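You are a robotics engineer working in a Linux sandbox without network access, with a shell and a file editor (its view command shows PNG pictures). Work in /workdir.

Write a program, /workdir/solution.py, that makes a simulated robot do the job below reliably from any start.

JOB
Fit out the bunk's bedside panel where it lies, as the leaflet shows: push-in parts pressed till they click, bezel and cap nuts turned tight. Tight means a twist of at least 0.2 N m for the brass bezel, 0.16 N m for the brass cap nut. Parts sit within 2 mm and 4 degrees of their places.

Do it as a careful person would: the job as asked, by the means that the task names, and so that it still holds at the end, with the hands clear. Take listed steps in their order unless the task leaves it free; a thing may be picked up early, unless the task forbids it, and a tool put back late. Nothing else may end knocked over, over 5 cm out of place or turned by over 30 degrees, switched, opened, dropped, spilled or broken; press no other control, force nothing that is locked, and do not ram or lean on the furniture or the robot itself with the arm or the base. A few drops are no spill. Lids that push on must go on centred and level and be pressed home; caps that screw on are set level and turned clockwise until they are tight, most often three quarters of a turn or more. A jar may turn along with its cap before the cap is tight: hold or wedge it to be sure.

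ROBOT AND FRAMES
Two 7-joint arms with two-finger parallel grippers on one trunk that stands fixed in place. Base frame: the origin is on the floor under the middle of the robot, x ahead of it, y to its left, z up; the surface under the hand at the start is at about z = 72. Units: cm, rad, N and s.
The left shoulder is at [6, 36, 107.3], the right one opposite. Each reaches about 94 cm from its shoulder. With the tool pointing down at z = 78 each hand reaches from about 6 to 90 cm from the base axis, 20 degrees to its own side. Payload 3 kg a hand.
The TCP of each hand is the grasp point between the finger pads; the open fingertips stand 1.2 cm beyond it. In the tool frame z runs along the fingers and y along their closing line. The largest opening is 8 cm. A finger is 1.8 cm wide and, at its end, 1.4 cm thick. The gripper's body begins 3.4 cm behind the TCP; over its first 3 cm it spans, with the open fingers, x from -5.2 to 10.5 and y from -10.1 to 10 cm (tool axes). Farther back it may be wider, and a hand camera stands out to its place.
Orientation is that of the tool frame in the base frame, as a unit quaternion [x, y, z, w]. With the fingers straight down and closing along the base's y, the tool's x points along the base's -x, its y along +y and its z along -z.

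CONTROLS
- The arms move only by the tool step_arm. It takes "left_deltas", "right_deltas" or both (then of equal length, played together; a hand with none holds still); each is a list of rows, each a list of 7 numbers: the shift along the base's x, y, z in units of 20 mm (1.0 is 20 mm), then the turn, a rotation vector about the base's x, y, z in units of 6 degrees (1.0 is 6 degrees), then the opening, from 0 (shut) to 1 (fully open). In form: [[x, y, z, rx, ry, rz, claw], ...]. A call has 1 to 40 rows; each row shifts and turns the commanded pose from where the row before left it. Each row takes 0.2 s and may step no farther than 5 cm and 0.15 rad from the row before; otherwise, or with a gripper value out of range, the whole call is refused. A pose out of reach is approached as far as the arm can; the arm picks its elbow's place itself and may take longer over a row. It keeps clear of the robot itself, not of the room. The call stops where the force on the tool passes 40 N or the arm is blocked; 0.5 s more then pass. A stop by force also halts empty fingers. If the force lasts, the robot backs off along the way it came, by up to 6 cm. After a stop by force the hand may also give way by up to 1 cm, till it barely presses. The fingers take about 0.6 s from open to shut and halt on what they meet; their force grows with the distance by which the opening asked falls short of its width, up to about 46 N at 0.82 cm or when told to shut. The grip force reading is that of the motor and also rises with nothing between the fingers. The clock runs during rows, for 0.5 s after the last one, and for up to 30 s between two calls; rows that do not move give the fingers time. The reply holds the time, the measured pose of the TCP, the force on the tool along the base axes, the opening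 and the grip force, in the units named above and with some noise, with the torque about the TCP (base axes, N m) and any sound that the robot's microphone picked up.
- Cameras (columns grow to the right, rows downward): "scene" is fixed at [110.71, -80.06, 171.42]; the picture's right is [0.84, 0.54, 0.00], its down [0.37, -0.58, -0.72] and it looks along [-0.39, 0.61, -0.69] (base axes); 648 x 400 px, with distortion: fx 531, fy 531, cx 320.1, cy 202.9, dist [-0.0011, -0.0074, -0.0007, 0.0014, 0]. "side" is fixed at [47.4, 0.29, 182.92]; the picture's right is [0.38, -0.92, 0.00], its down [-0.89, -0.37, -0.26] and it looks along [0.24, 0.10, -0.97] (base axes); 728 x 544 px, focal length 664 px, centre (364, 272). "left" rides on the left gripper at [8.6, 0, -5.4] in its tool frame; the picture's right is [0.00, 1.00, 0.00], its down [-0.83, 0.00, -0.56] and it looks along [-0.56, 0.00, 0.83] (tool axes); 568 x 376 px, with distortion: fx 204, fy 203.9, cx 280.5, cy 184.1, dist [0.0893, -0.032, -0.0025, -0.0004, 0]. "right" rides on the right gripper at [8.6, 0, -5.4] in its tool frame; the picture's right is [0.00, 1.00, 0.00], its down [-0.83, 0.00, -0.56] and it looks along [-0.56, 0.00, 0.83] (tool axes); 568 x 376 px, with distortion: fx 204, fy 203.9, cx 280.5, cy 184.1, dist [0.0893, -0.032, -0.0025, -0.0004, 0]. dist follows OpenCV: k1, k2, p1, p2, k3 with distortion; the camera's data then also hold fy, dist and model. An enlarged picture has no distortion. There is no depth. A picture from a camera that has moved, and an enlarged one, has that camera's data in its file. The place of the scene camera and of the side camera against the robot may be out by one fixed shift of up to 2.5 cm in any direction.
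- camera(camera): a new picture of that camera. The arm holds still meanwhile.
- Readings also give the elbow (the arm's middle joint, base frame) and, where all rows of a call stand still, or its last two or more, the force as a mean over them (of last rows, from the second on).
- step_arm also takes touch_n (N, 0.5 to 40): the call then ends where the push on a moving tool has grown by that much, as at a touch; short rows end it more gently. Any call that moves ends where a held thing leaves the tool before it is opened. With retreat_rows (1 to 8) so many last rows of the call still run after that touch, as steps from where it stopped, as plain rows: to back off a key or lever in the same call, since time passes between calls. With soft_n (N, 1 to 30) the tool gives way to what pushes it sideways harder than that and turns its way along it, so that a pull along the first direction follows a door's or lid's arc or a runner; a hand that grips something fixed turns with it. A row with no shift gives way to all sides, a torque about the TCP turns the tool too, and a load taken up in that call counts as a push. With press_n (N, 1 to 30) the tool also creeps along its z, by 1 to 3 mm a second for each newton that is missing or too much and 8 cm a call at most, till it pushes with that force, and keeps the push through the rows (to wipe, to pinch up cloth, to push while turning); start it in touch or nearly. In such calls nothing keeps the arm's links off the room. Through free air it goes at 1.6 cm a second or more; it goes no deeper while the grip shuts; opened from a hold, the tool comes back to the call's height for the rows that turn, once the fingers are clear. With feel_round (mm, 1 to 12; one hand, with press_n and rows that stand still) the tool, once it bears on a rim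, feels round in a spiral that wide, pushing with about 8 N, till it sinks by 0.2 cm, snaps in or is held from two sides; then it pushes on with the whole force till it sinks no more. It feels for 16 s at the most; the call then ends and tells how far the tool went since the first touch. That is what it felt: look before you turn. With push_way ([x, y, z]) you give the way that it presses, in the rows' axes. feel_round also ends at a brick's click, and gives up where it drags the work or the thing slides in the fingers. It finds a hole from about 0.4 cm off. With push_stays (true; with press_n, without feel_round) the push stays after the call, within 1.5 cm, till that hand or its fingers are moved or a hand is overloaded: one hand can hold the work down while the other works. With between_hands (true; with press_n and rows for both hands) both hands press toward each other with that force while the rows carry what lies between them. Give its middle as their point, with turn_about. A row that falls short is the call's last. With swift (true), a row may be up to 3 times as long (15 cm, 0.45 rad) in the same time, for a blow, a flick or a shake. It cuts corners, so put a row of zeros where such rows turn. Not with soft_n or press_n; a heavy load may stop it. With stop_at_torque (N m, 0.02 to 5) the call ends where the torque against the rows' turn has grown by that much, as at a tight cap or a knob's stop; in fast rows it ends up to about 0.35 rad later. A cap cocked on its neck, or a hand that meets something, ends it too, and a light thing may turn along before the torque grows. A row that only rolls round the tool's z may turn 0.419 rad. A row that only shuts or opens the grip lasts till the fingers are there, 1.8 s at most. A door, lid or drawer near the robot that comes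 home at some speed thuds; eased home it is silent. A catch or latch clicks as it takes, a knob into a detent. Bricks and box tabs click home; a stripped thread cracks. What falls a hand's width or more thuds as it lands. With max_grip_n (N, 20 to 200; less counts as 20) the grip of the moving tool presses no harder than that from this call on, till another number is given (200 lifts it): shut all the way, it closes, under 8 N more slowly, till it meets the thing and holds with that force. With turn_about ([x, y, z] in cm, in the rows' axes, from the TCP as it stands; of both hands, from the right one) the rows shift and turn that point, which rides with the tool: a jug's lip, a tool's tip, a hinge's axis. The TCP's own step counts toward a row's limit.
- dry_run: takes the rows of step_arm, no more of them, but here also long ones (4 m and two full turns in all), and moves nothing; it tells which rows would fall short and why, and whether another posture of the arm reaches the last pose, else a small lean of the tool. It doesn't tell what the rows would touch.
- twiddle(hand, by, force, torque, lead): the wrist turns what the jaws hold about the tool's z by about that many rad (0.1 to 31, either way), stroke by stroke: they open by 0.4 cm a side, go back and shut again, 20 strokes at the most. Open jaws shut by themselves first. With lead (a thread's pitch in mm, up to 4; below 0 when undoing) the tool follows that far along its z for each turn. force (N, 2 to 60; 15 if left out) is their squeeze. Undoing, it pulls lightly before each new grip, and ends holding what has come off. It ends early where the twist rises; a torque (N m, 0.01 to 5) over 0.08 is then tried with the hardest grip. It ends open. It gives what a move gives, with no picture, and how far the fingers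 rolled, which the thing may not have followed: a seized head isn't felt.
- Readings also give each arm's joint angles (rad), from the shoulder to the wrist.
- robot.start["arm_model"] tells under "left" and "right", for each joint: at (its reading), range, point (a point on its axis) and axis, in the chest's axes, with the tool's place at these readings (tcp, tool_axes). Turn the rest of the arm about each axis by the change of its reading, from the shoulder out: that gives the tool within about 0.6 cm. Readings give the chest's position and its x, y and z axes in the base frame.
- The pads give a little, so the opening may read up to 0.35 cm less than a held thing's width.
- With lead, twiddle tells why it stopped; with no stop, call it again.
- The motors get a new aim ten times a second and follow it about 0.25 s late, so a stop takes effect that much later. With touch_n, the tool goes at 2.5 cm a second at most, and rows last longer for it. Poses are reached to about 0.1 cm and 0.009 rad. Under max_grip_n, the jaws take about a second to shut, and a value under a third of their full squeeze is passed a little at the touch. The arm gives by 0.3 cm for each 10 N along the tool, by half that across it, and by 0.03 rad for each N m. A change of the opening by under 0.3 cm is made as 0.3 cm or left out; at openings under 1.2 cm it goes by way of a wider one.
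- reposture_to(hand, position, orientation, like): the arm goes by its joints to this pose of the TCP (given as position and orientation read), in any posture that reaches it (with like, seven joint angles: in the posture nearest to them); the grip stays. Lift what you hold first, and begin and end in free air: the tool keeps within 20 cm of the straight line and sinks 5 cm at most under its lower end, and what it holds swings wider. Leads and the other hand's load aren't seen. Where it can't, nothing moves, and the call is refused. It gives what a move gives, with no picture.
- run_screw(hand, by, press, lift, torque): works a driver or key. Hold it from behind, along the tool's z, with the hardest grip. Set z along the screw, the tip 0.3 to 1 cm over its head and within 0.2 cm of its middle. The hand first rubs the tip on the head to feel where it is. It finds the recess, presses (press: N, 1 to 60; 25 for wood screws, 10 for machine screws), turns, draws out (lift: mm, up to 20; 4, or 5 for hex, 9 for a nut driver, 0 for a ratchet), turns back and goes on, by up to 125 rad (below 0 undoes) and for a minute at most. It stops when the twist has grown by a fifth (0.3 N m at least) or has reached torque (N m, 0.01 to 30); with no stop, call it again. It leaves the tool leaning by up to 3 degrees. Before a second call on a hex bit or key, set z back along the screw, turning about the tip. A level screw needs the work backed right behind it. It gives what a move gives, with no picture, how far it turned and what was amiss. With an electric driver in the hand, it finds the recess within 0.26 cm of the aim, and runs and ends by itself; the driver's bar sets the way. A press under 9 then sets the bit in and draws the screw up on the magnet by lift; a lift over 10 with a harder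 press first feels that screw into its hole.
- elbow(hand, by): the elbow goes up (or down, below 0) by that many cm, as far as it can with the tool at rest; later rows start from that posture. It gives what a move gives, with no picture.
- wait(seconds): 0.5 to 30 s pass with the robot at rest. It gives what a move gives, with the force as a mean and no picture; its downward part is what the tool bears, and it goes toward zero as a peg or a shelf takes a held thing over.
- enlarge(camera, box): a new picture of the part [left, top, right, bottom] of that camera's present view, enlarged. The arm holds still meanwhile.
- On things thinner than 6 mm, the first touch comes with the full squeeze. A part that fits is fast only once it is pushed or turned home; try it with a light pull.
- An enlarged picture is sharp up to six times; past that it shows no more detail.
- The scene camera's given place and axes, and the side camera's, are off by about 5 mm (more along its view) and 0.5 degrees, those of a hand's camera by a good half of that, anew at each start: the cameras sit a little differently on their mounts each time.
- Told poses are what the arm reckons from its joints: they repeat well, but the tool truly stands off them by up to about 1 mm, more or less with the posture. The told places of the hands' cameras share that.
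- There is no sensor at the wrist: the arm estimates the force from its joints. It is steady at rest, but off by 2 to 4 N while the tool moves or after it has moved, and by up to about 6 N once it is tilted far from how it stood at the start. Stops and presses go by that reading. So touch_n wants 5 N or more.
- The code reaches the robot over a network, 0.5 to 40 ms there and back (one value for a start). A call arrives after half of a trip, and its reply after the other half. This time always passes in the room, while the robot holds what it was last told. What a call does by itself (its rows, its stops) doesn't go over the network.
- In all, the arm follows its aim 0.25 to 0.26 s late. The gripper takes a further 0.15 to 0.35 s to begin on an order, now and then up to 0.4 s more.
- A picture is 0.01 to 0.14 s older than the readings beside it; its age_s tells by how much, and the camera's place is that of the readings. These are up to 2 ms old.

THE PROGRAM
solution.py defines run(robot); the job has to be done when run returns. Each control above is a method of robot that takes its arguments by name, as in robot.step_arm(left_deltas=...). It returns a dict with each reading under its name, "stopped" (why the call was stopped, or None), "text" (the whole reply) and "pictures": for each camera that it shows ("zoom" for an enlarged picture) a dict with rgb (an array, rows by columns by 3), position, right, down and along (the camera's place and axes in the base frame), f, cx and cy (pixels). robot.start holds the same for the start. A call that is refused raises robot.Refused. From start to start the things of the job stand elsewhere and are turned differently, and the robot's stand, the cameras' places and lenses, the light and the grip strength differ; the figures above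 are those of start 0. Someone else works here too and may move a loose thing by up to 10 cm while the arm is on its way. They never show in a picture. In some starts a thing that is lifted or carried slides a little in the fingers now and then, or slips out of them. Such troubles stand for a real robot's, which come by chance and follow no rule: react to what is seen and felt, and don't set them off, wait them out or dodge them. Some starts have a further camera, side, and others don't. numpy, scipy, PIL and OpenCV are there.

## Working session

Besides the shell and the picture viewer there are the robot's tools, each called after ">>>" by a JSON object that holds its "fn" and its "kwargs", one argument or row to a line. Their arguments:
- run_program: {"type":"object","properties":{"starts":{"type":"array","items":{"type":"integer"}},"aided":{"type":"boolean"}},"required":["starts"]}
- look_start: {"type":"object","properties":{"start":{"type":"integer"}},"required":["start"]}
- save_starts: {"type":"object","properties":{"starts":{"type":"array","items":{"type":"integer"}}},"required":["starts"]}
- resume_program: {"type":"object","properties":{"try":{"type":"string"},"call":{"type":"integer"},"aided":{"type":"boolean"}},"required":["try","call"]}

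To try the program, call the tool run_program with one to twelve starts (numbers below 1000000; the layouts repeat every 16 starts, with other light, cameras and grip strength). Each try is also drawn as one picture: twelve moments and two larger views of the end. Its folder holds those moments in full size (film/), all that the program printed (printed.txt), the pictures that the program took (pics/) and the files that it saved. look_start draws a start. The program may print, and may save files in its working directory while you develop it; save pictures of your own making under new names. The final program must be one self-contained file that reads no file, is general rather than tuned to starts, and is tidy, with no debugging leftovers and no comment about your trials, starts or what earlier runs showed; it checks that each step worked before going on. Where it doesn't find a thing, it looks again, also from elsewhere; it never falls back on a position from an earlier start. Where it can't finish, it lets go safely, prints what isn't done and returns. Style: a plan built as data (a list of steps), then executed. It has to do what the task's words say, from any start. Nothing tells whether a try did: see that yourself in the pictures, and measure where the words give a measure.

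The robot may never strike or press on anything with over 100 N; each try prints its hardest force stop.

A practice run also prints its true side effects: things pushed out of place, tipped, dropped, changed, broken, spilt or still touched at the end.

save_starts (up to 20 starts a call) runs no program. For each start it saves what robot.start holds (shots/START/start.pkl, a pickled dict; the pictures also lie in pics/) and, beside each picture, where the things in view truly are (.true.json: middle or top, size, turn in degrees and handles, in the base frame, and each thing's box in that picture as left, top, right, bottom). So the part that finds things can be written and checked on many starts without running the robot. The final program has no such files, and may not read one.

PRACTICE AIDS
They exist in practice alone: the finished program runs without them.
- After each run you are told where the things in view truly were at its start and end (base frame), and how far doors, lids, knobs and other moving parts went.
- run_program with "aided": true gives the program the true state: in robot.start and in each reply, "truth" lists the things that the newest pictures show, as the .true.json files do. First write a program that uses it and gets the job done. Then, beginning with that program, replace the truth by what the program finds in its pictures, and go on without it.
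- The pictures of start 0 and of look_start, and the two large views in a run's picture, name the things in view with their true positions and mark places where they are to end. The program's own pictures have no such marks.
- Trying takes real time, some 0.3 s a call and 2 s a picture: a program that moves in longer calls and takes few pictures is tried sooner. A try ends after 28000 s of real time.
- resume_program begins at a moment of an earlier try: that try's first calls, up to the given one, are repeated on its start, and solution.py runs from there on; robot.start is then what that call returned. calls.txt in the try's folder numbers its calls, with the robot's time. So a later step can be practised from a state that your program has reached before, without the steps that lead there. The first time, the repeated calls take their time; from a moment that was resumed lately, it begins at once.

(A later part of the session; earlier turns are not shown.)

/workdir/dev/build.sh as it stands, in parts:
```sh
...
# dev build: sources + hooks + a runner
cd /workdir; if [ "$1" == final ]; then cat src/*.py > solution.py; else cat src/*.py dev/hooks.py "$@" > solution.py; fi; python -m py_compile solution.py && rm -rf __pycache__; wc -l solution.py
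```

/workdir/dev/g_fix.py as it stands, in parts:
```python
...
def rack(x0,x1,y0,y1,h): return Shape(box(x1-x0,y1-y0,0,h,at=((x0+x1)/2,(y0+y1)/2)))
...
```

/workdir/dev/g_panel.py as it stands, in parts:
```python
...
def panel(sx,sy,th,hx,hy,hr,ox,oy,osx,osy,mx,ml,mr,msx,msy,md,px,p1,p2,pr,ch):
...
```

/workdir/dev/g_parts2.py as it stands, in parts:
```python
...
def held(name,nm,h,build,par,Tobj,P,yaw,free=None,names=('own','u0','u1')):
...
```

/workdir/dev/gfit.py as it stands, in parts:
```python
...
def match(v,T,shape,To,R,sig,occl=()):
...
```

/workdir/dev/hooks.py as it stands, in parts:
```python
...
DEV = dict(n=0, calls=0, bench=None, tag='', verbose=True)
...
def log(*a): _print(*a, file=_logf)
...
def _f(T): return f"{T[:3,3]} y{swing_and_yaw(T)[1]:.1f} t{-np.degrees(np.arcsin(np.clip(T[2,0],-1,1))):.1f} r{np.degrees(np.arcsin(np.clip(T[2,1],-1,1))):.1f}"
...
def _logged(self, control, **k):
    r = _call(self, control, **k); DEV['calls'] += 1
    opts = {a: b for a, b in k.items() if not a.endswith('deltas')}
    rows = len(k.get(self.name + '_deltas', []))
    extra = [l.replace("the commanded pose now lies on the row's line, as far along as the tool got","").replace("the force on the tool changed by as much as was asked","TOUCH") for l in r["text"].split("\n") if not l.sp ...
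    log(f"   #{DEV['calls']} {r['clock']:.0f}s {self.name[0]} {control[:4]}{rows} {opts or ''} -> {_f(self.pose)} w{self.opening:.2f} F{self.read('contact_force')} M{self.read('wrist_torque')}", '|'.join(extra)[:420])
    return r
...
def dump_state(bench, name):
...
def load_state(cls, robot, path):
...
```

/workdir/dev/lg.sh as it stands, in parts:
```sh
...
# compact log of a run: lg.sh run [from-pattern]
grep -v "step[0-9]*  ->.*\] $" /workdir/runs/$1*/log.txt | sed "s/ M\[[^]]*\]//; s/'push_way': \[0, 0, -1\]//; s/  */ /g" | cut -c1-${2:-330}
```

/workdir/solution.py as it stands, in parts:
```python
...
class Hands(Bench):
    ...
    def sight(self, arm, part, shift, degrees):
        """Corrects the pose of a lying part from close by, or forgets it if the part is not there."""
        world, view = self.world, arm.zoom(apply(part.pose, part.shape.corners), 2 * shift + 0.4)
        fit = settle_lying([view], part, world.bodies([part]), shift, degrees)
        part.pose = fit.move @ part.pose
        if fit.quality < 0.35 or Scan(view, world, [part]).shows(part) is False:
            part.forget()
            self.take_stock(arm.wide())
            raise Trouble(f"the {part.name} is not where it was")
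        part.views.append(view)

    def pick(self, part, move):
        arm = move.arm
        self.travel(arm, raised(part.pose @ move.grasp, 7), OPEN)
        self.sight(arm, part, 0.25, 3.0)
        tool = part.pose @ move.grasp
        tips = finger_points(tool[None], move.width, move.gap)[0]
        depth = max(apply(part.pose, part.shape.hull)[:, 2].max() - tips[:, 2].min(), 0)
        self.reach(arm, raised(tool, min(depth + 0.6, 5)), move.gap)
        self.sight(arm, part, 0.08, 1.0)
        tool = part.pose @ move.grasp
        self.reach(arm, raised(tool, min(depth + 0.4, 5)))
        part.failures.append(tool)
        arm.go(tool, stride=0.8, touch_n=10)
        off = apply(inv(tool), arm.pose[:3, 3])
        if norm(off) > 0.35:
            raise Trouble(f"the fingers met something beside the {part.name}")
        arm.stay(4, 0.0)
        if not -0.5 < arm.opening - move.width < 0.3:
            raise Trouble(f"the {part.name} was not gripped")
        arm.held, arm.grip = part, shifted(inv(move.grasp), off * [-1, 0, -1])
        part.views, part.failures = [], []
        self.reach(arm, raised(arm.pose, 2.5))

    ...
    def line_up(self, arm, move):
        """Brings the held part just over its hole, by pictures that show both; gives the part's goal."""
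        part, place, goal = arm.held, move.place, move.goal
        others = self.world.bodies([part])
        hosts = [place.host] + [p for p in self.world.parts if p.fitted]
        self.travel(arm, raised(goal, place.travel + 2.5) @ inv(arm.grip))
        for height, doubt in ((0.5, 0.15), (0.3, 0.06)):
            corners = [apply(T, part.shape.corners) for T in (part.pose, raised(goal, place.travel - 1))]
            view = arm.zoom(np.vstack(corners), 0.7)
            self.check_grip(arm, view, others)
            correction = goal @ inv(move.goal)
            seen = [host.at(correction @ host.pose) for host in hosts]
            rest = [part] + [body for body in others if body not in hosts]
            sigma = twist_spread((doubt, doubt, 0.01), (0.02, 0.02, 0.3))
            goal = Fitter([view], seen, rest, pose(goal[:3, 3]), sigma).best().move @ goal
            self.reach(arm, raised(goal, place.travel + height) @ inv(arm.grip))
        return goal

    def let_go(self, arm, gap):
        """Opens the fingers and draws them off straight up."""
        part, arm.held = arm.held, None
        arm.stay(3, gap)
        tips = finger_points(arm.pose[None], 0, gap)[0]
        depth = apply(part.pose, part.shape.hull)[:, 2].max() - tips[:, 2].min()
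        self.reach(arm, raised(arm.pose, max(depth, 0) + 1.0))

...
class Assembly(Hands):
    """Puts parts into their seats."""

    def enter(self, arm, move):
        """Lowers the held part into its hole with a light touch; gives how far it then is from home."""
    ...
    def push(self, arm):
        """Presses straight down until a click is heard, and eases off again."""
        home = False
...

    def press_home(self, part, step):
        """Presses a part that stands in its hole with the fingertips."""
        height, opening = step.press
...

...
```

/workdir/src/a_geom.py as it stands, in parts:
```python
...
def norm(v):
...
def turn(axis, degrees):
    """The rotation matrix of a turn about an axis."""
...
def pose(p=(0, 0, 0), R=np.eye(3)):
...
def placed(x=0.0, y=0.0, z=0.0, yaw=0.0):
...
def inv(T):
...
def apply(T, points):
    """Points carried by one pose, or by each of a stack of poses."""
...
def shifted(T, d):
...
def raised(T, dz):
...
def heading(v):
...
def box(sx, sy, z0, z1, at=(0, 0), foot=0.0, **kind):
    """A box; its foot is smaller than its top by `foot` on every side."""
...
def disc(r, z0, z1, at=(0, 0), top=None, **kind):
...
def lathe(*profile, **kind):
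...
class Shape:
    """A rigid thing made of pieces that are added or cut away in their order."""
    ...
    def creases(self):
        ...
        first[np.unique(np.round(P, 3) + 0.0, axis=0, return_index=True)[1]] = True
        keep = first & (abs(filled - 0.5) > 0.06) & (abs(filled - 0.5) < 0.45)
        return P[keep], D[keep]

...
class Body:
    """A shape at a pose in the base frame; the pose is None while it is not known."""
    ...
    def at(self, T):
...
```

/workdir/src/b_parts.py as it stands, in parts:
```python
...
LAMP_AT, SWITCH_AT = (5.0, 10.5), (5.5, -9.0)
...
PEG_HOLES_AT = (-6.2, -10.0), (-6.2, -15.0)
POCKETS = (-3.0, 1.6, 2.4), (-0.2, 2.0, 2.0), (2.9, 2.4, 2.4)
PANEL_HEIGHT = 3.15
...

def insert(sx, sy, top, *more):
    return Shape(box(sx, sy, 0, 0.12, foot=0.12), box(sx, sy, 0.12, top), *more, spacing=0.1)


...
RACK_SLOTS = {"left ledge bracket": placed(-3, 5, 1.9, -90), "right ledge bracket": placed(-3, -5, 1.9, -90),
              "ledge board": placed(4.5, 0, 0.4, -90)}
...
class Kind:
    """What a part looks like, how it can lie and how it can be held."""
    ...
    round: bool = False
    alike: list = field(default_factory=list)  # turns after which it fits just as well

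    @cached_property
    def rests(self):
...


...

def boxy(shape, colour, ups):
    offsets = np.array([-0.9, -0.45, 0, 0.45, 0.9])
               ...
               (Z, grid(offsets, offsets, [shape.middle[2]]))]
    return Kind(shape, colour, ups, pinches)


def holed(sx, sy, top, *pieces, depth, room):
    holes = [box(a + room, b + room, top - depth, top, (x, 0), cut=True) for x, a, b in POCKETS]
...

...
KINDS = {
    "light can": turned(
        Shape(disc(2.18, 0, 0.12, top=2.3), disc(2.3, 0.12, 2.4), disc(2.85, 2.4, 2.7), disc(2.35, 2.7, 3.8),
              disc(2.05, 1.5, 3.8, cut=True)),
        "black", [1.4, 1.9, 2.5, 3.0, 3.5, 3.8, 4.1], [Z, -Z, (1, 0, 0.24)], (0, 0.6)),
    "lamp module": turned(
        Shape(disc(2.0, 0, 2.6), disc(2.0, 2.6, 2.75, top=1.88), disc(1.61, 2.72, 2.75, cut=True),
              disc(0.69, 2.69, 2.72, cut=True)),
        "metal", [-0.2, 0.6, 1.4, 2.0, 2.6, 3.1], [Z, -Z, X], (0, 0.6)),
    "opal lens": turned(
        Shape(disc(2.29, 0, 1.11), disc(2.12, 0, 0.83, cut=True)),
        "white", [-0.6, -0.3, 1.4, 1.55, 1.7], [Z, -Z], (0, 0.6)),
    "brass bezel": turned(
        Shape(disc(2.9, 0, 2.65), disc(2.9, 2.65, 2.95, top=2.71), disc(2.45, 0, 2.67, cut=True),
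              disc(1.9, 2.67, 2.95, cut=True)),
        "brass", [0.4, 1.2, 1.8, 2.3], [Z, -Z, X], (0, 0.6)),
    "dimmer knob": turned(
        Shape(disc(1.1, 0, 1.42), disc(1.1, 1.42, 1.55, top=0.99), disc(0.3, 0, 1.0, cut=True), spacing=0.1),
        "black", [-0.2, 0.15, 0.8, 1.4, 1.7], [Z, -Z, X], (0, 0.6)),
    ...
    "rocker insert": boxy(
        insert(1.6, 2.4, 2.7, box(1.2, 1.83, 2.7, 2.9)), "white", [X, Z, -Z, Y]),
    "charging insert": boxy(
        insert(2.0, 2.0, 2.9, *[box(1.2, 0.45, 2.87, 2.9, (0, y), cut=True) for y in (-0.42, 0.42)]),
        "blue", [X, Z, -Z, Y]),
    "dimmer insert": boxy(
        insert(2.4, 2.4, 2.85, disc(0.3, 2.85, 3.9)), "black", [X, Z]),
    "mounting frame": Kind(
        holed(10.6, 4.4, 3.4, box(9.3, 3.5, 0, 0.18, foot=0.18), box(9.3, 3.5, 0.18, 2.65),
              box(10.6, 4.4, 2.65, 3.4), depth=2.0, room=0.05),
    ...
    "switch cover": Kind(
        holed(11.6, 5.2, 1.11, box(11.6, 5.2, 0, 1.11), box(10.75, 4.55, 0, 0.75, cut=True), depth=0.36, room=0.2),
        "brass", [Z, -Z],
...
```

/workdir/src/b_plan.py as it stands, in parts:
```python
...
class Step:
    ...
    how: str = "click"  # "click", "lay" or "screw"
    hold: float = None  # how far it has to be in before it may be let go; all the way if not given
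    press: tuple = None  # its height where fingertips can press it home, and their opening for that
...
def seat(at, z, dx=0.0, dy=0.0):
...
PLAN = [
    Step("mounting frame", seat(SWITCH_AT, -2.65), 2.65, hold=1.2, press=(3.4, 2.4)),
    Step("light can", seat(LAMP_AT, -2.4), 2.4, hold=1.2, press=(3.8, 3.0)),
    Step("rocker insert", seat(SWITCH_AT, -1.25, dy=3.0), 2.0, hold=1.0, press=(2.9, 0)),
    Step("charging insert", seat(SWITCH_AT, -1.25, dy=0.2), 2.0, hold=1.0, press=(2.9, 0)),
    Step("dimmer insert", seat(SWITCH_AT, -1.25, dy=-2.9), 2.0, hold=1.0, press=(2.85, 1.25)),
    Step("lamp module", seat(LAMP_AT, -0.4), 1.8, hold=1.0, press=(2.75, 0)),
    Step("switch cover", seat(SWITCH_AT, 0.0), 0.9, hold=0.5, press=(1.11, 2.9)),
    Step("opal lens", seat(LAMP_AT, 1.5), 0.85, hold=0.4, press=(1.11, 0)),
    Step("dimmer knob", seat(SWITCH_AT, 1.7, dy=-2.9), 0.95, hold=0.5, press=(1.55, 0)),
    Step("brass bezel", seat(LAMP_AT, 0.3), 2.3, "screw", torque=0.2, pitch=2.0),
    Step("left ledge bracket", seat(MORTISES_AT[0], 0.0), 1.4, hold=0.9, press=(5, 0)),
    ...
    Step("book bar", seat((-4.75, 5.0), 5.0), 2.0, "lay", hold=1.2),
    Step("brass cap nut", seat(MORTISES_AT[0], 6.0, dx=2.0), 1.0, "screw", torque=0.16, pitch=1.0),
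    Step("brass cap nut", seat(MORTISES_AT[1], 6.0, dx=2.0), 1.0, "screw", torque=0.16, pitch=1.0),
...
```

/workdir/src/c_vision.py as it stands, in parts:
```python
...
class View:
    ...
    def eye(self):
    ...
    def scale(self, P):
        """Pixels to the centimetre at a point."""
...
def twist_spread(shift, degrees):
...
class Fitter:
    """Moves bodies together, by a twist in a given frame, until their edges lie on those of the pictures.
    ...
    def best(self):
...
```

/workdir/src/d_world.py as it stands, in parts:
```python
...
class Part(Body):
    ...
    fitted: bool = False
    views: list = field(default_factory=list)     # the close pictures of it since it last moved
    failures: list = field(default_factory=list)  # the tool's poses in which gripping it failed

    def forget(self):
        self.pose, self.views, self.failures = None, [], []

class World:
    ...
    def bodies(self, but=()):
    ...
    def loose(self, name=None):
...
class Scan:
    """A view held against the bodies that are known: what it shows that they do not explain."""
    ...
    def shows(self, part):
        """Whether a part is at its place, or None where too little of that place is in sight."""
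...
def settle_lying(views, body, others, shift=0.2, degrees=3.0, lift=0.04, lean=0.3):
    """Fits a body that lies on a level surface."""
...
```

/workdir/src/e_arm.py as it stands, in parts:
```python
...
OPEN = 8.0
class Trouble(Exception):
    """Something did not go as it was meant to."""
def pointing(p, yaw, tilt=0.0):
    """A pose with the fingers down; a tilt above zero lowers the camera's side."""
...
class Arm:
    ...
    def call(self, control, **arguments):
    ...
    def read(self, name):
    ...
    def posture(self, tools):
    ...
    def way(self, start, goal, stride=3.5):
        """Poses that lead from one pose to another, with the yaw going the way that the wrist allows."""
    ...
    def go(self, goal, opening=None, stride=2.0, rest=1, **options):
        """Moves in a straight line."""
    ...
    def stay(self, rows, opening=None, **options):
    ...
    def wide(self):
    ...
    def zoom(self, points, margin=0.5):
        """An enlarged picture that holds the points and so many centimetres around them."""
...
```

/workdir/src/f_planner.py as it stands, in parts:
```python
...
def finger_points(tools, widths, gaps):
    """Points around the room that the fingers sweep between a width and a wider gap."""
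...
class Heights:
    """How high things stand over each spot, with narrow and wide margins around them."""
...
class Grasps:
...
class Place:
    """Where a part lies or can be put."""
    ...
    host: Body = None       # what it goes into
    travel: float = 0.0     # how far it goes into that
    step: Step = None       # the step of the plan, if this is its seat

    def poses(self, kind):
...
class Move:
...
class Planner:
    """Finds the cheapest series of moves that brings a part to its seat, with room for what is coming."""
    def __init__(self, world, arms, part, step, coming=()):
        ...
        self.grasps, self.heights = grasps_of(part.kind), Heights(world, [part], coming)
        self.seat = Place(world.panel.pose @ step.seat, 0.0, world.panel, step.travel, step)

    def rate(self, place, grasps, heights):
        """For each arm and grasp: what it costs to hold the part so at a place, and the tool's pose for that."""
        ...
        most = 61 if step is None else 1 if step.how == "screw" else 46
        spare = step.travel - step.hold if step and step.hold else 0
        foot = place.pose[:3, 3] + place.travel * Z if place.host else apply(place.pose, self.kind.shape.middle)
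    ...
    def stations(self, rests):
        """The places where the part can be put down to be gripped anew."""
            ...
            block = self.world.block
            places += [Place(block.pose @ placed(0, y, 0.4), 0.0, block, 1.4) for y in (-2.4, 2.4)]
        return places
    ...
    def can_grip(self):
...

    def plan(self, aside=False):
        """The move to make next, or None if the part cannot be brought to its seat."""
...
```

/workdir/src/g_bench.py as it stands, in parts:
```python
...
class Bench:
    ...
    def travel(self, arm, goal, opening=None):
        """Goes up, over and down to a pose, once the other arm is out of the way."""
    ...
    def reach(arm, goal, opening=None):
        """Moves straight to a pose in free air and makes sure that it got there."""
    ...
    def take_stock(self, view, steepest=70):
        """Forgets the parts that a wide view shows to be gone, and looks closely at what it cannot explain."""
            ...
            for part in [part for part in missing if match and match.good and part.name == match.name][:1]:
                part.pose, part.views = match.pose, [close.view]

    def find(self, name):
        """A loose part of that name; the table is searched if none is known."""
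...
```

View /tmp/a.png

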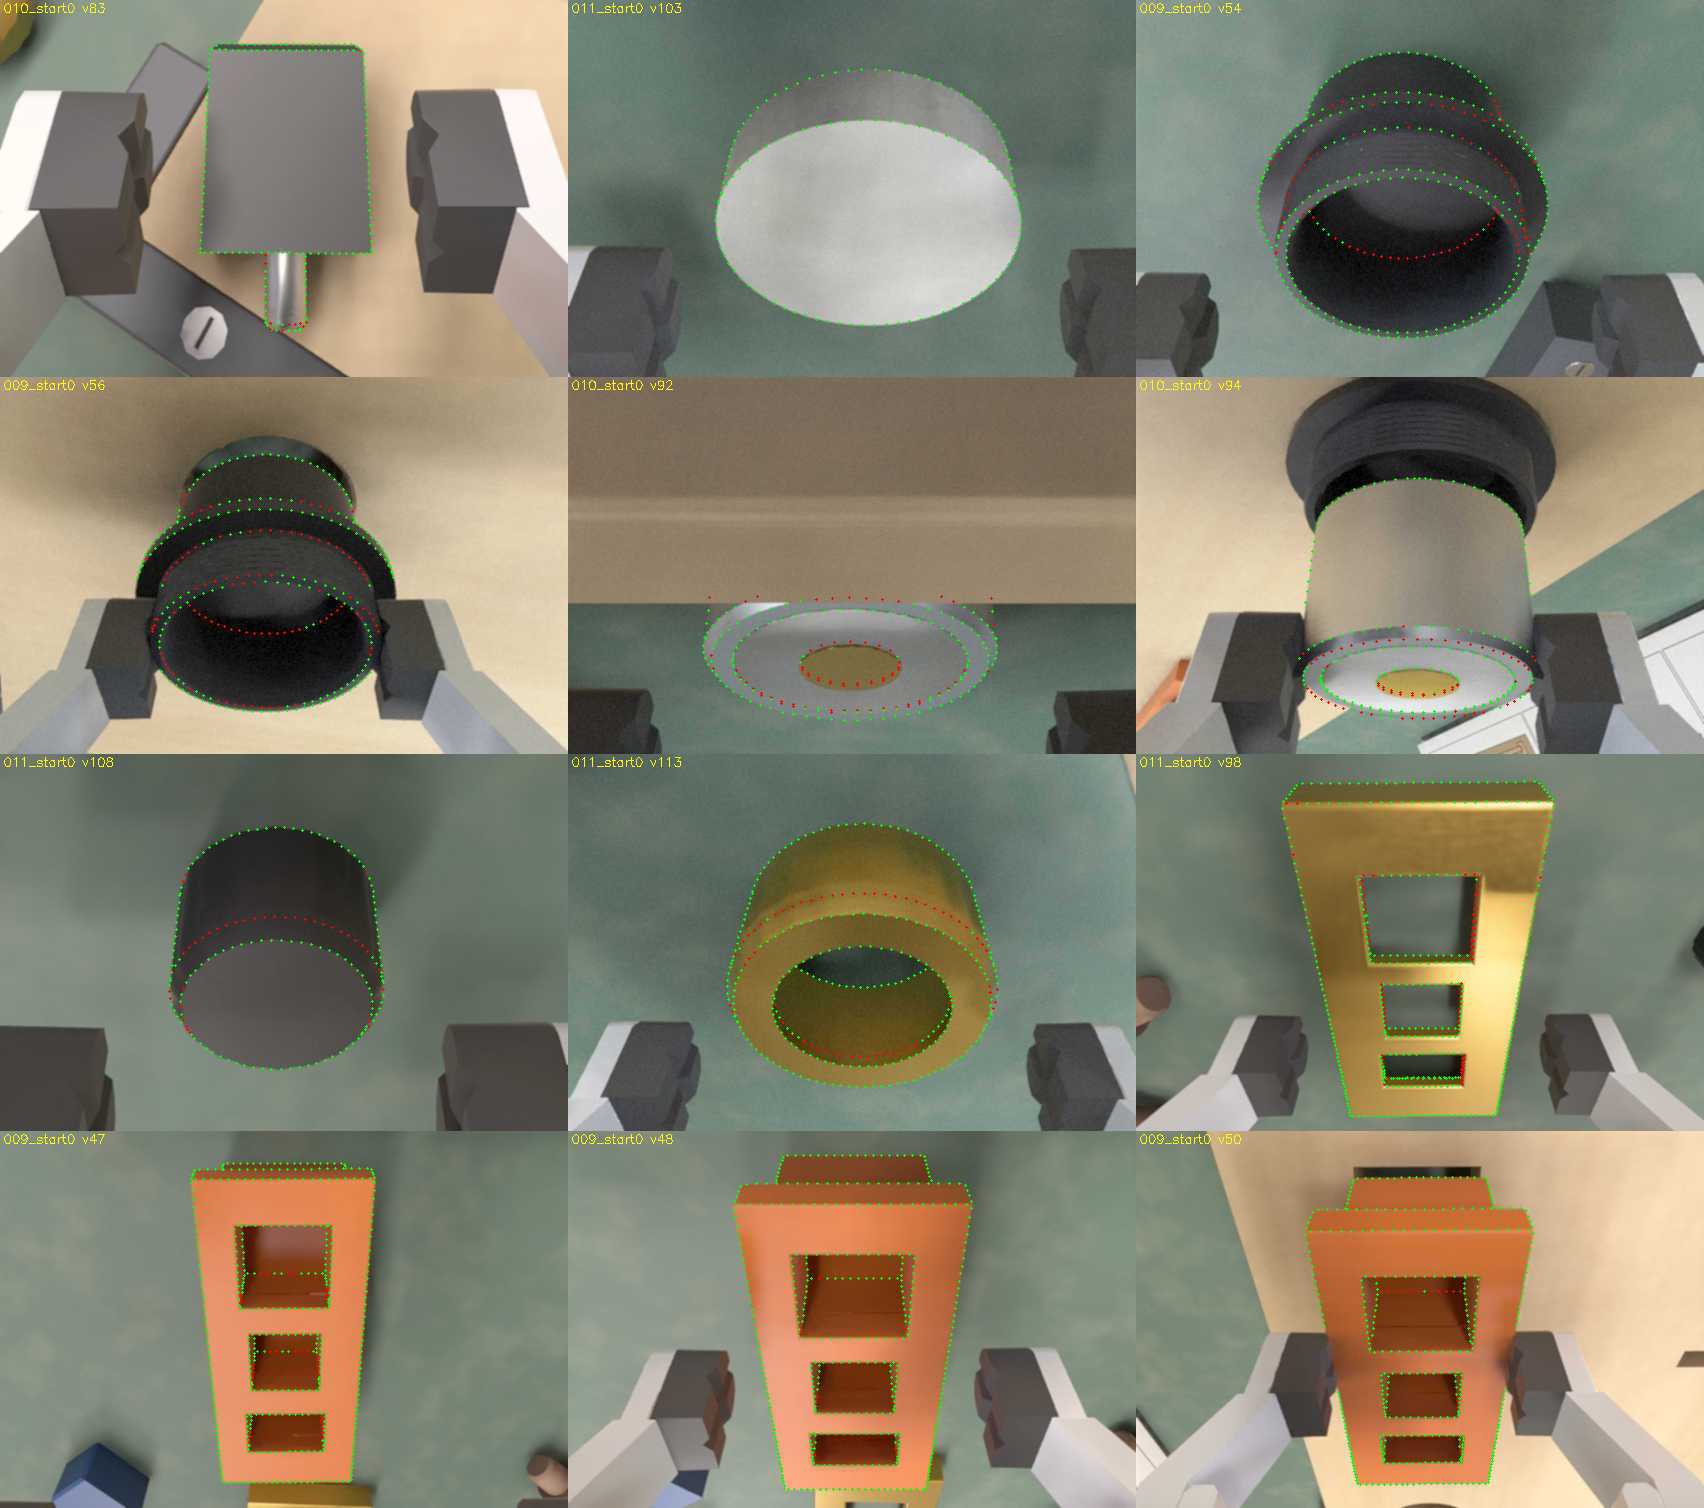

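```bash
cd /workdir && python - <<'E'
def sub(p,*pairs):
    s=open(p).read()
    for a,b in pairs:
        assert a in s,(p,a)
        s=s.replace(a,b)
    open(p,'w').write(s)
sub('src/a_geom.py',("(abs(filled - 0.5) > 0.06)","(abs(filled - 0.5) > 0.1)"))
sub('src/b_parts.py',
("POCKETS = (-3.0, 1.6, 2.4), (-0.2, 2.0, 2.0), (2.9, 2.4, 2.4)","POCKETS = (-3.02, 1.6, 2.4), (-0.21, 2.0, 2.0), (2.9, 2.38, 2.38)"),
("""def insert(sx, sy, top, *more):
    return Shape(box(sx, sy, 0, 0.12, foot=0.12), box(sx, sy, 0.12, top), *more, spacing=0.1)""",
"""def insert(sx, sy, *more):
    return Shape(box(sx, sy, 0, 0.12, foot=0.12), box(sx, sy, 0.12, 2.9), *more, spacing=0.1)"""),
("insert(1.6, 2.4, 2.7, box(1.2, 1.83, 2.7, 2.9))","insert(1.6, 2.4, box(1.2, 1.81, 2.9, 3.0))"),
("insert(2.0, 2.0, 2.9, *[box(1.2, 0.45, 2.87, 2.9, (0, y), cut=True) for y in (-0.42, 0.42)])","insert(2.0, 2.0, *[box(0.93, 0.33, 2.87, 2.9, (0, y), cut=True) for y in (-0.4, 0.4)])"),
("insert(2.4, 2.4, 2.85, disc(0.3, 2.85, 3.9))","insert(2.36, 2.36, *pin(2.9, 3.9))"),
("def insert(",'''def pin(z0, z1, at=(0, 0)):
    return [disc(0.3, z0, z1 - 0.08, at), disc(0.3, z1 - 0.08, z1, at, 0.22)]


def insert('''),
("""disc(2.85, 2.4, 2.7), disc(2.35, 2.7, 3.8),
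              disc(2.05, 1.5, 3.8, cut=True))""","""disc(2.85, 2.4, 2.7), disc(2.3, 2.7, 3.8),
              disc(2.12, 2.0, 3.7, cut=True, creases=False), disc(2.12, 3.7, 3.8, cut=True))"""),
("""Shape(disc(2.0, 0, 2.6), disc(2.0, 2.6, 2.75, top=1.88), disc(1.61, 2.72, 2.75, cut=True),
              disc(0.69, 2.69, 2.72, cut=True))""","""Shape(*lathe((0, 1.88), (0.12, 2.0), (2.66, 2.0), (2.78, 1.88)), disc(1.6, 2.78, 2.805), disc(0.68, 2.805, 2.83))"""),
("Shape(disc(2.29, 0, 1.11), disc(2.12, 0, 0.83, cut=True))","Shape(disc(2.3, 0, 1.11), disc(2.3, 1.11, 1.3, top=0.8, creases=False), disc(2.12, 0, 0.8, cut=True))"),
("""Shape(disc(2.9, 0, 2.65), disc(2.9, 2.65, 2.95, top=2.71), disc(2.45, 0, 2.67, cut=True),
              disc(1.9, 2.67, 2.95, cut=True))""","""Shape(disc(2.9, 0, 2.62), disc(2.9, 2.62, 2.97, top=2.7), disc(2.45, 0, 2.7, cut=True),
              disc(1.89, 2.7, 2.97, cut=True))"""),
("disc(1.1, 0, 1.42), disc(1.1, 1.42, 1.55, top=0.99)","disc(1.1, 0, 1.37), disc(1.1, 1.37, 1.57, top=0.98)"),
("box(9.3, 3.5, 0, 0.18, foot=0.18), box(9.3, 3.5, 0.18, 2.65)","box(9.3, 3.5, 0, 0.12, foot=0.12), box(9.3, 3.5, 0.12, 2.65)"),
("holed(11.6, 5.2, 1.11, box(11.6, 5.2, 0, 1.11), box(10.75, 4.55, 0, 0.75, cut=True), depth=0.36, room=0.2)","holed(1.17, box(11.6, 5.2, 0, 1.17), box(10.75, 4.55, 0, 0.89, cut=True), depth=0.28, room=0.17)"),
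("holed(10.6, 4.4, 3.4,","holed(3.4,"),("def holed(sx, sy, top,","def holed(top,"),
("""    alike: list = field(default_factory=list)  # turns after which it fits just as well
""","""    alike: list = field(default_factory=list)     # turns after which it fits just as well
    mistakes: list = field(default_factory=list)  # turns about its middle after which it only looks nearly the same
"""),
("def boxy(shape, colour, ups):","def boxy(shape, colour, ups, mistakes=()):"),
("return Kind(shape, colour, ups, pinches)\n","return Kind(shape, colour, ups, pinches, mistakes=mistakes)\n"),
('"white", [X, Z, -Z, Y]),','"white", [X, Z, -Z, Y], [turn(X, 180)]),'),
('"blue", [X, Z, -Z, Y]),','"blue", [X, Z, -Z, Y], [turn(X, 180), turn(Z, 90)]),'),
)
sub('src/b_plan.py',("dy=3.0","dy=3.02"),("dy=0.2)","dy=0.21)"),("press=(2.85, 1.25)","press=(2.9, 1.25)"),("press=(2.75, 0)","press=(2.8, 0)"),("press=(1.11, 2.9)","press=(1.17, 2.9)"),
 ("seat(LAMP_AT, 1.5), 0.85, hold=0.4, press=(1.11, 0)","seat(LAMP_AT, 1.6), 0.8, hold=0.4, press=(1.3, 0)"),("press=(1.55, 0)","press=(1.57, 0)"),
 ("seat(LAMP_AT, 0.3), 2.3","seat(LAMP_AT, 0.3), 2.4"))
sub('src/d_world.py',("""    views: list = field(default_factory=list)     # the close pictures of it since it last moved
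""","""    doubts: float = 0.0  # how much speaks for each of the ways in which it may have been mistaken
"""),("self.pose, self.views, self.failures = None, [], []","self.pose, self.doubts = None, 0.0"))
sub('src/g_bench.py',("part.pose, part.views = match.pose, [close.view]","part.pose = match.pose"))
sub('dev/hooks.py',('"left joints", "right joints"','"left joints", "right joints", "stops so far"'))
E
cat > src/h_hands.py <<'E'


# ---------------------------------------------------- taking up and carrying

class Hands(Bench):
    """Takes parts up, brings them over their places and lets them go."""

    def sight(self, arm, part, shift, degrees):
        """Corrects the pose of a lying part from close by, and makes sure that it lies the way it was thought to."""
        view = arm.zoom(apply(part.pose, part.shape.corners), 2 * shift + 0.4)
        others = self.world.bodies([part])
        fit = settle_lying([view], part, others, shift, degrees)
        part.pose = fit.move @ part.pose
        if fit.quality < 0.35 or Scan(view, self.world, [part]).shows(part) is False:
            raise Trouble(f"the {part.name} is not where it was")
        if part.kind.mistakes:
            middle = pose(part.shape.middle)
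            poses = [part.pose @ middle @ pose(R=R) @ inv(middle) for R in part.kind.mistakes]
            fits = [settle_lying([view], part.at(T), others, 0.06, 0.5) for T in poses]
            part.doubts += np.array([other.evidence - fit.evidence for other in fits]) / view.scale(part.middle)
            log('      doubts', part.doubts)
            if part.doubts.max() > 1.0:
                likelier = part.doubts.argmax()
                part.pose, part.doubts = fits[likelier].move @ poses[likelier], 0.0
                return False
        return True

    def pick(self, part, move):
        """Takes a part up; gives False if it turns out to lie another way."""
        arm = move.arm
        self.travel(arm, raised(part.pose @ move.grasp, 7), OPEN)
        if not self.sight(arm, part, 0.25, 3.0):
            return False
        tool = part.pose @ move.grasp
        above = min(depth_below(part, tool, move.gap), 4.5)
        self.reach(arm, raised(tool, above + 0.7), move.gap)
        if not self.sight(arm, part, 0.08, 1.0):
            return False
        tool = part.pose @ move.grasp
        self.reach(arm, raised(tool, above + 0.3))
        part.failures.append(tool)
        arm.go(tool, stride=0.8, touch_n=10)
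        if norm(arm.pose[:3, 3] - tool[:3, 3]) > 0.15:
            arm.go(tool, touch_n=10)
        off = apply(inv(tool), arm.pose[:3, 3])
        if norm(off) > 0.3:
            raise Trouble(f"the fingers met something beside the {part.name}")
        arm.stay(4, 0.0)
        if not -0.5 < arm.opening - move.width < 0.3:
            raise Trouble(f"the {part.name} was not gripped")
        arm.held, arm.grip = part, shifted(inv(move.grasp), off * [-1, 0, -1])
        self.reach(arm, raised(arm.pose, 2.5))
        part.failures.pop()
        return True

    def check_grip(self, arm, view):
        """Corrects the pose of the held part in the hand, in which it may have slid."""
        part, others = arm.held, self.world.bodies([arm.held])
        firm, slid = (Fitter([view], [part], others, arm.pose @ pose(0.5 * Z), twist_spread(*sigma)).best()
                      for sigma in (((0.08, 0.04, 0.06), (0.4, 0.6, 0.4)), ((0.3, 0.04, 0.3), (0.5, 7, 0.5))))
        fit = slid if slid.evidence > firm.evidence + 0.08 * firm.length else firm
        if fit.quality < 0.3:
            raise Trouble(f"the {part.name} does not sit in the fingers as it should")
        part.pose = fit.move @ part.pose
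        arm.grip = inv(arm.pose) @ part.pose

    def check_place(self, view, host, spot, doubt, since=np.eye(4)):
        """The motion that takes a host, with the parts fitted to it, to where a view shows it near a spot."""
        world = self.world
        hosts = [host] + [part for part in world.parts if part.fitted and host is world.panel]
        sigma = twist_spread((doubt, doubt, 0.01), (0.02, 0.02, 0.3))
        seen = [body.at(since @ body.pose) for body in hosts]
        return Fitter([view], seen, world.bodies(hosts), pose(spot), sigma).best().move @ since

    def line_up(self, arm, move):
        """Brings the held part just over its hole, by pictures that show both; gives the part's goal."""
        part, place, correction = arm.held, move.place, np.eye(4)
        self.travel(arm, raised(move.goal, place.travel + 2.5) @ inv(arm.grip))
        for height, doubt in ((0.6, 0.15), (0.3, 0.06)):
            corners = [apply(T, part.shape.corners) for T in (part.pose, raised(move.goal, place.travel - 1))]
            view = arm.zoom(np.vstack(corners), 0.7)
            self.check_grip(arm, view)
            correction = self.check_place(view, place.host, move.goal[:3, 3], doubt, correction)
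            self.reach(arm, raised(correction @ move.goal, place.travel + height) @ inv(arm.grip))
        return correction @ move.goal

    def let_go(self, arm, gap):
        """Opens the fingers and draws them off straight up."""
        part, arm.held = arm.held, None
        arm.stay(3, gap)
        self.reach(arm, raised(arm.pose, depth_below(part, arm.pose, gap) + 1.2))

    def put_down(self, arm, move):
        """Sets the held part on a level surface."""
        part = arm.held
        self.travel(arm, raised(move.goal, 1.5) @ inv(arm.grip))
        if not move.rough:
            self.check_grip(arm, arm.zoom(apply(part.pose, part.shape.corners), 0.9))
        tool = move.goal @ inv(arm.grip)
        self.reach(arm, raised(tool, 0.7))
        arm.go(raised(tool, -0.2), stride=0.3, touch_n=7)
        if arm.pose[2, 3] > tool[2, 3] + 0.15:
            arm.go(raised(tool, -0.1), stride=0.3, touch_n=7)
        part.pose = shifted(move.goal, (part.middle - apply(move.goal, part.shape.middle)) * [1, 1, 0])
        arm.grip = inv(arm.pose) @ part.pose
        self.let_go(arm, move.gap)


def depth_below(part, tool, gap):
    """How far the fingertips reach down past the top of a part."""
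    return max(apply(part.pose, part.shape.hull)[:, 2].max() - finger_points(tool[None], 0, gap)[0, :, 2].min(), 0)
E
cat > src/i_fitting.py <<'E'


# ------------------------------------------------------------------ fitting

STRAIGHT_DOWN = {"push_way": [0, 0, -1], "soft_n": 3}


def clicked(reply):
    return any("snap" in line or "click" in line for line in reply["text"].split("\n") if line.startswith("heard"))


class Assembly(Hands):
    """Puts parts into their seats."""

    def enter(self, arm, move):
        """Lowers the held part into its hole with a light touch; gives the room that the hand has at the end."""
        place, part = move.place, arm.held
        for _ in range(3):
            tool = self.line_up(arm, move) @ inv(arm.grip)
            (room,), _ = Heights(self.world, [part]).room(arm, tool[None], move.width, move.width)
            if place.travel + room < place.hold - 0.25:
                raise Trouble(f"the {part.name} cannot be put in with this grip")

            def inside():
                log('      depth', round(tool[2, 3] + place.travel - arm.pose[2, 3], 2), 'of', place.travel, 'room', round(room, 2))
                return arm.pose[2, 3] - tool[2, 3] < place.travel - 0.8 * place.hold

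            arm.go(raised(tool, max(-room - 0.1, 0)), stride=0.4, touch_n=8)
            if not inside():
                arm.stay(8, press_n=8, **STRAIGHT_DOWN)
            if not inside():
                arm.stay(4, press_n=10, feel_round=3, push_way=[0, 0, -1])
            if inside():
                return room
            self.ease(arm)
            self.reach(arm, raised(arm.pose, 2))
        raise Trouble(f"the {part.name} did not go into its hole")

    @staticmethod
    def ease(arm):
        """Takes the push off, so that the arm does not spring when it lets go."""
        return arm.stay(6, press_n=3, **STRAIGHT_DOWN)

    def push(self, arm):
        """Presses straight down until a click is heard, and eases off again."""
        home = False
        for force, rows in ((20, 9), (30, 6)):
            home = home or clicked(arm.stay(rows, press_n=force, **STRAIGHT_DOWN))
        if not home:
            home = clicked(arm.go(raised(arm.pose, -0.45), stride=0.15, rest=3))
        return clicked(self.ease(arm)) or home

    def press_home(self, part, step):
        """Presses a part that stands in its hole with the fingertips."""
        height, opening = step.press
        top, options = apply(self.world.panel.pose @ step.seat, (0, 0, height)), []
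        heights = Heights(self.world, [part])
        for arm, yaw, tilt in itertools.product(self.arms, range(0, 360, 30 if part.kind.round else 180), (0, 12, -12)):
            tool = pointing(top + 1.2 * Z, heading(part.pose[:3, 0]) + yaw, tilt)
            (room,), (crowding,) = heights.room(arm, tool[None], opening, opening)
            cost = arm.posture(tool).cost + crowding + 0.2 * abs(tilt) + 20 * max(-room, 0) + 0.5 * arm.parked
            options.append((cost, arm, tool))
        _, arm, tool = min(options, key=lambda option: option[0])
        self.travel(arm, raised(tool, step.travel + 0.7), opening)
        arm.go(tool, stride=0.4, touch_n=8)
        home = self.push(arm)
        self.reach(arm, raised(tool, step.travel + 1.5))
        return home

    def screw(self, arm, step):
        arm.stay(5, press_n=5, **STRAIGHT_DOWN)
        for _ in range(3):
            reply = arm.call("twiddle", hand=arm.name, by=31, force=20, torque=1.5 * step.torque, lead=step.pitch)
            if "rose to the torque" in reply["text"]:
                return True
        return False

    def fit(self, arm, move):
        """Puts the held part into its seat and makes it fast."""
        part, step = arm.held, move.place.step
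        room = self.enter(arm, move)
        if step.how == "screw":
            home = self.screw(arm, step)
        elif step.how == "lay":
            arm.stay(8, press_n=8, **STRAIGHT_DOWN)
            home = self.ease(arm) and True
        else:
            home = room > -0.3 and self.push(arm)
        log('      home', home, 'part in panel', (inv(self.world.panel.pose) @ part.pose)[:3, 3])
        self.let_go(arm, move.gap)
        part.pose = move.goal
        home = home or step.press and self.press_home(part, step)
        part.fitted = True
        return home

    def next_move(self, step):
        """The part for a step and the move to make with it."""
        options = [(Planner(self.world, self.arms, part, step).plan(), part) for part in self.find(step.part)]
        options = [(move, part) for move, part in options if move]
        if not options:
            raise Trouble(f"there is no way to grip the {step.part}")
        return min(options, key=lambda option: option[0].cost)

    def carry(self, part, move):
        """Makes one move; gives whether the part is home after it."""
        if not self.pick(part, move):
            return False
        if move.place.step:
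            log('FITTED', self.fit(move.arm, move))
            return True
        if move.place.host:
            self.enter(move.arm, move)
            move.arm.stay(6, press_n=4, **STRAIGHT_DOWN)
            self.let_go(move.arm, move.gap)
            part.pose = move.goal
        else:
            self.put_down(move.arm, move)
        return False

    def make_room(self, steps):
        """Moves aside the parts of later steps that could not be gripped once the first of these steps is done."""
        world = self.world
        coming = [Body(step.part, KINDS[step.part].shape, "", world.panel.pose @ step.seat) for step in steps]
        for part in world.loose():
            n = [step.part for step in steps].index(part.name)
            if n and part.pose is not None and norm(part.middle - coming[0].middle) < 28:
                before, after = (Planner(world, self.arms, part, steps[n], coming[:k]) for k in (0, 1))
                if not after.can_grip() and before.can_grip():
                    move = Planner(world, self.arms, part, steps[n], coming[:n]).plan(aside=True)
                    if move:
                        return move, part
        return None

    def recover(self, part, move):
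        """Gets the hand free after a trouble, and looks at the part anew."""
        arm = move.arm
        if arm.held and abs(arm.opening - move.width) < 0.6:
            self.reach(arm, raised(arm.pose, 3))
            somewhere = Planner(self.world, self.arms, part, None).somewhere(move, inv(arm.grip))
            self.put_down(arm, somewhere)
        arm.held = None
        arm.stay(3, max(arm.asked, move.gap))
        self.reach(arm, raised(arm.pose, 8))
        part.forget()
        arm.stay(2, OPEN)
        self.take_stock(arm.wide())

    def complete(self, steps):
        """Does the first of these steps."""
        for _ in range(12):
            move, part = self.make_room(steps) or self.next_move(steps[0])
            log('MOVE', part.name, describe(move, part))
            try:
                if self.carry(part, move):
                    return
            except Trouble as trouble:
                log('TROUBLE', trouble)
                self.recover(part, move)
        raise Trouble(f"the {steps[0].part} could not be fitted")
E
python - <<'E'
import os; os.chdir('/workdir')
def sub(p,*pairs):
    s=open(p).read()
    for a,b in pairs:
        assert a in s,(p,a)
        s=s.replace(a,b)
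    open(p,'w').write(s)
sub('src/f_planner.py',
("""    travel: float = 0.0     # how far it goes into that
""","""    travel: float = 0.0     # how far it goes into that
    hold: float = 0.0       # how far it has to be in before it may be let go
"""),
("self.seat = Place(world.panel.pose @ step.seat, 0.0, world.panel, step.travel, step)","self.seat = Place(world.panel.pose @ step.seat, 0.0, world.panel, step.travel, step.hold, step)"),
("spare = step.travel - step.hold if step and step.hold else 0","spare = place.travel - place.hold if step and step.how != \"screw\" else 0"),
("0.0, block, 1.4)","0.0, block, 1.4, 1.2)"),
("""    def plan(self, aside=False):""","""    def somewhere(self, move, grasp):
        \"\"\"A move that puts the part down from the grip in which it is held.\"\"\"
        grasps = Grasps(grasp[None], np.array([move.width]), np.array([move.gap]), np.zeros(1))
        a, moves = self.arms.index(move.arm), []
        for place in self.stations(self.kind.rests):
            holds, tools = self.rate(place, grasps, self.heights)
            cost = holds[a, 0] + place.cost + 0.05 * norm(place.pose[:3, 3] - self.part.middle)
            if np.isfinite(cost) and not place.host:
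                moves.append(Move(move.arm, grasp, move.width, move.gap, place, tools[a, 0] @ inv(grasp), cost, True))
        return min(moves, key=lambda move: move.cost, default=None)

    def plan(self, aside=False):"""))
sub('src/i_fitting.py',("Planner(self.world, self.arms, part, None)","Planner(self.world, self.arms, part, PLAN[self.world.parts.index(part)])"))
sub('src/b_plan.py',("    hold: float = None  # how far it has to be in before it may be let go; all the way if not given","    hold: float = 0.0   # how far it has to be in before it may be let go"),
 ('"screw", torque=0.2,','"screw", hold=1.0, torque=0.2,'),('"screw", torque=0.16,','"screw", hold=0.1, torque=0.16,'))
E
cat >> dev/hooks.py <<'E'
def describe(m,p):
    return f"{m.arm.name[0]} g{m.grasp[:3,3]} w{m.width:.2f} | {_f(p.pose@m.grasp)} -> {'SEAT' if m.place.step else 'block' if m.place.host else 'put'} {_f(m.goal@m.grasp)} cost {m.cost:.1f}{' ROUGH' if m.rough else ''}"
def do_steps(b, first, last=18, look=True):
    for n in range(first, last):
        log('=== STEP', n, PLAN[n].part)
        b.complete(PLAN[n:])
        if look:
            arm=[a for a in b.arms if not a.parked][0]; seat=b.world.panel.pose@PLAN[n].seat
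            b.reach(arm,raised(arm.pose,3),OPEN); DEV['tag']='after'; arm.zoom(apply(seat,KINDS[PLAN[n].part].shape.corners),2); DEV['tag']=''
        dump_state(b, f's{n+1}')
E
cat > dev/r_x1.py <<'E'
def run(robot):
    b = load_state(Assembly, robot, '/workdir/runs/009_start0/two.state'); w=b.world
    w.rack.pose=placed(78.9,38.48,72.02)
    for name, slot in RACK_SLOTS.items(): w.loose(name)[0].pose = w.rack.pose @ slot
    do_steps(b,2)
E
dev/build.sh dev/r_x1.py
```

```text
1912 solution.py
```

>>> {"fn": "resume_program", "kwargs": {
  "try": "009_start0",
  "call": 123
}}

```text
start 0: the program crashed; ended at 420 s after 144 calls; force stops 0; side effects: none; picture: runs/012_start0/film.png
truly, at the start (base frame, cm): opal lens middle [58.6, 42.6, 72.6], turned -104.0 degrees; ledge board middle [83.4, 38.5, 74.9], turned -90.0 degrees; book bar middle [56.7, 7.1, 72.5], turned 81.0 degrees; light can middle [67.7, 53.1, 73.9], turned -85.0 degrees; lamp module middle [90.2, 36.6, 73.4], turned 118.0 degrees; brass bezel middle [58.5, 33.9, 73.5], turned -46.0 degrees; mounting frame middle [63.4, -19.8, 73.7], turned 95.0 degrees; rocker insert middle [88.7, -9.1, 72.8], turned 8.0 degrees; charging insert middle [56.7, -28.8, 73.0], turned 135.0 degrees; dimmer insert middle [87.4, -22.7, 73.2], turned 33.0 degrees; switch cover middle [65.4, -34.6, 72.6], turned -88.0 degrees; dimmer knob middle [56.8, -36.3, 72.8], turned 116.0 degrees; left ledge bracket middle [75.9, 43.5, 76.7], turned -90.0 degrees; brass cap nut middle [85.6, -29.9, 72.9], turned 103.0 degrees; right ledge bracket middle [75.9, 33.5, 76.7], turned -90.0 degrees; brass cap nut middle [55.3, -9.9, 72.9], turned 173.0 degrees
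truly, at the end (base frame, cm): opal lens middle [58.6, 42.6, 72.6], turned -104.0 degrees; ledge board middle [83.4, 38.5, 74.9], turned -90.0 degrees; book bar middle [56.7, 7.1, 72.5], turned 81.0 degrees; light can middle [77.0, 16.9, 74.6], turned -178.0 degrees; lamp module middle [90.2, 36.6, 73.4], turned 118.0 degrees; brass bezel middle [58.5, 33.9, 73.5], turned -46.0 degrees; mounting frame middle [77.4, -2.6, 74.2], turned -90.0 degrees; rocker insert middle [71.2, -1.9, 76.5], turned -120.0 degrees; charging insert middle [56.7, -28.8, 73.0], turned 135.0 degrees; dimmer insert middle [87.4, -22.7, 73.2], turned 33.0 degrees; switch cover middle [65.4, -34.6, 72.6], turned -88.0 degrees; dimmer knob middle [56.8, -36.3, 72.8], turned 116.0 degrees; left ledge bracket middle [75.9, 43.5, 76.7], turned -90.0 degrees; brass cap nut middle [85.6, -29.9, 72.9], turned 103.0 degrees; right ledge bracket middle [75.9, 33.5, 76.7], turned -90.0 degrees; brass cap nut middle [55.3, -9.9, 72.9], turned 173.0 degrees
Traceback (most recent call last):
  File "solution.py", line 1912, in run
    do_steps(b,2)
    ~~~~~~~~^^^^^
  File "solution.py", line 1903, in do_steps
    b.complete(PLAN[n:])
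    ~~~~~~~~~~^^^^^^^^^^
  File "solution.py", line 1822, in complete
    move, part = self.make_room(steps) or self.next_move(steps[0])
                                          ~~~~~~~~~~~~~~^^^^^^^^^^
  File "solution.py", line 1772, in next_move
    raise Trouble(f"there is no way to grip the {step.part}")
<run_path>.Trouble: there is no way to grip the rocker insert
```

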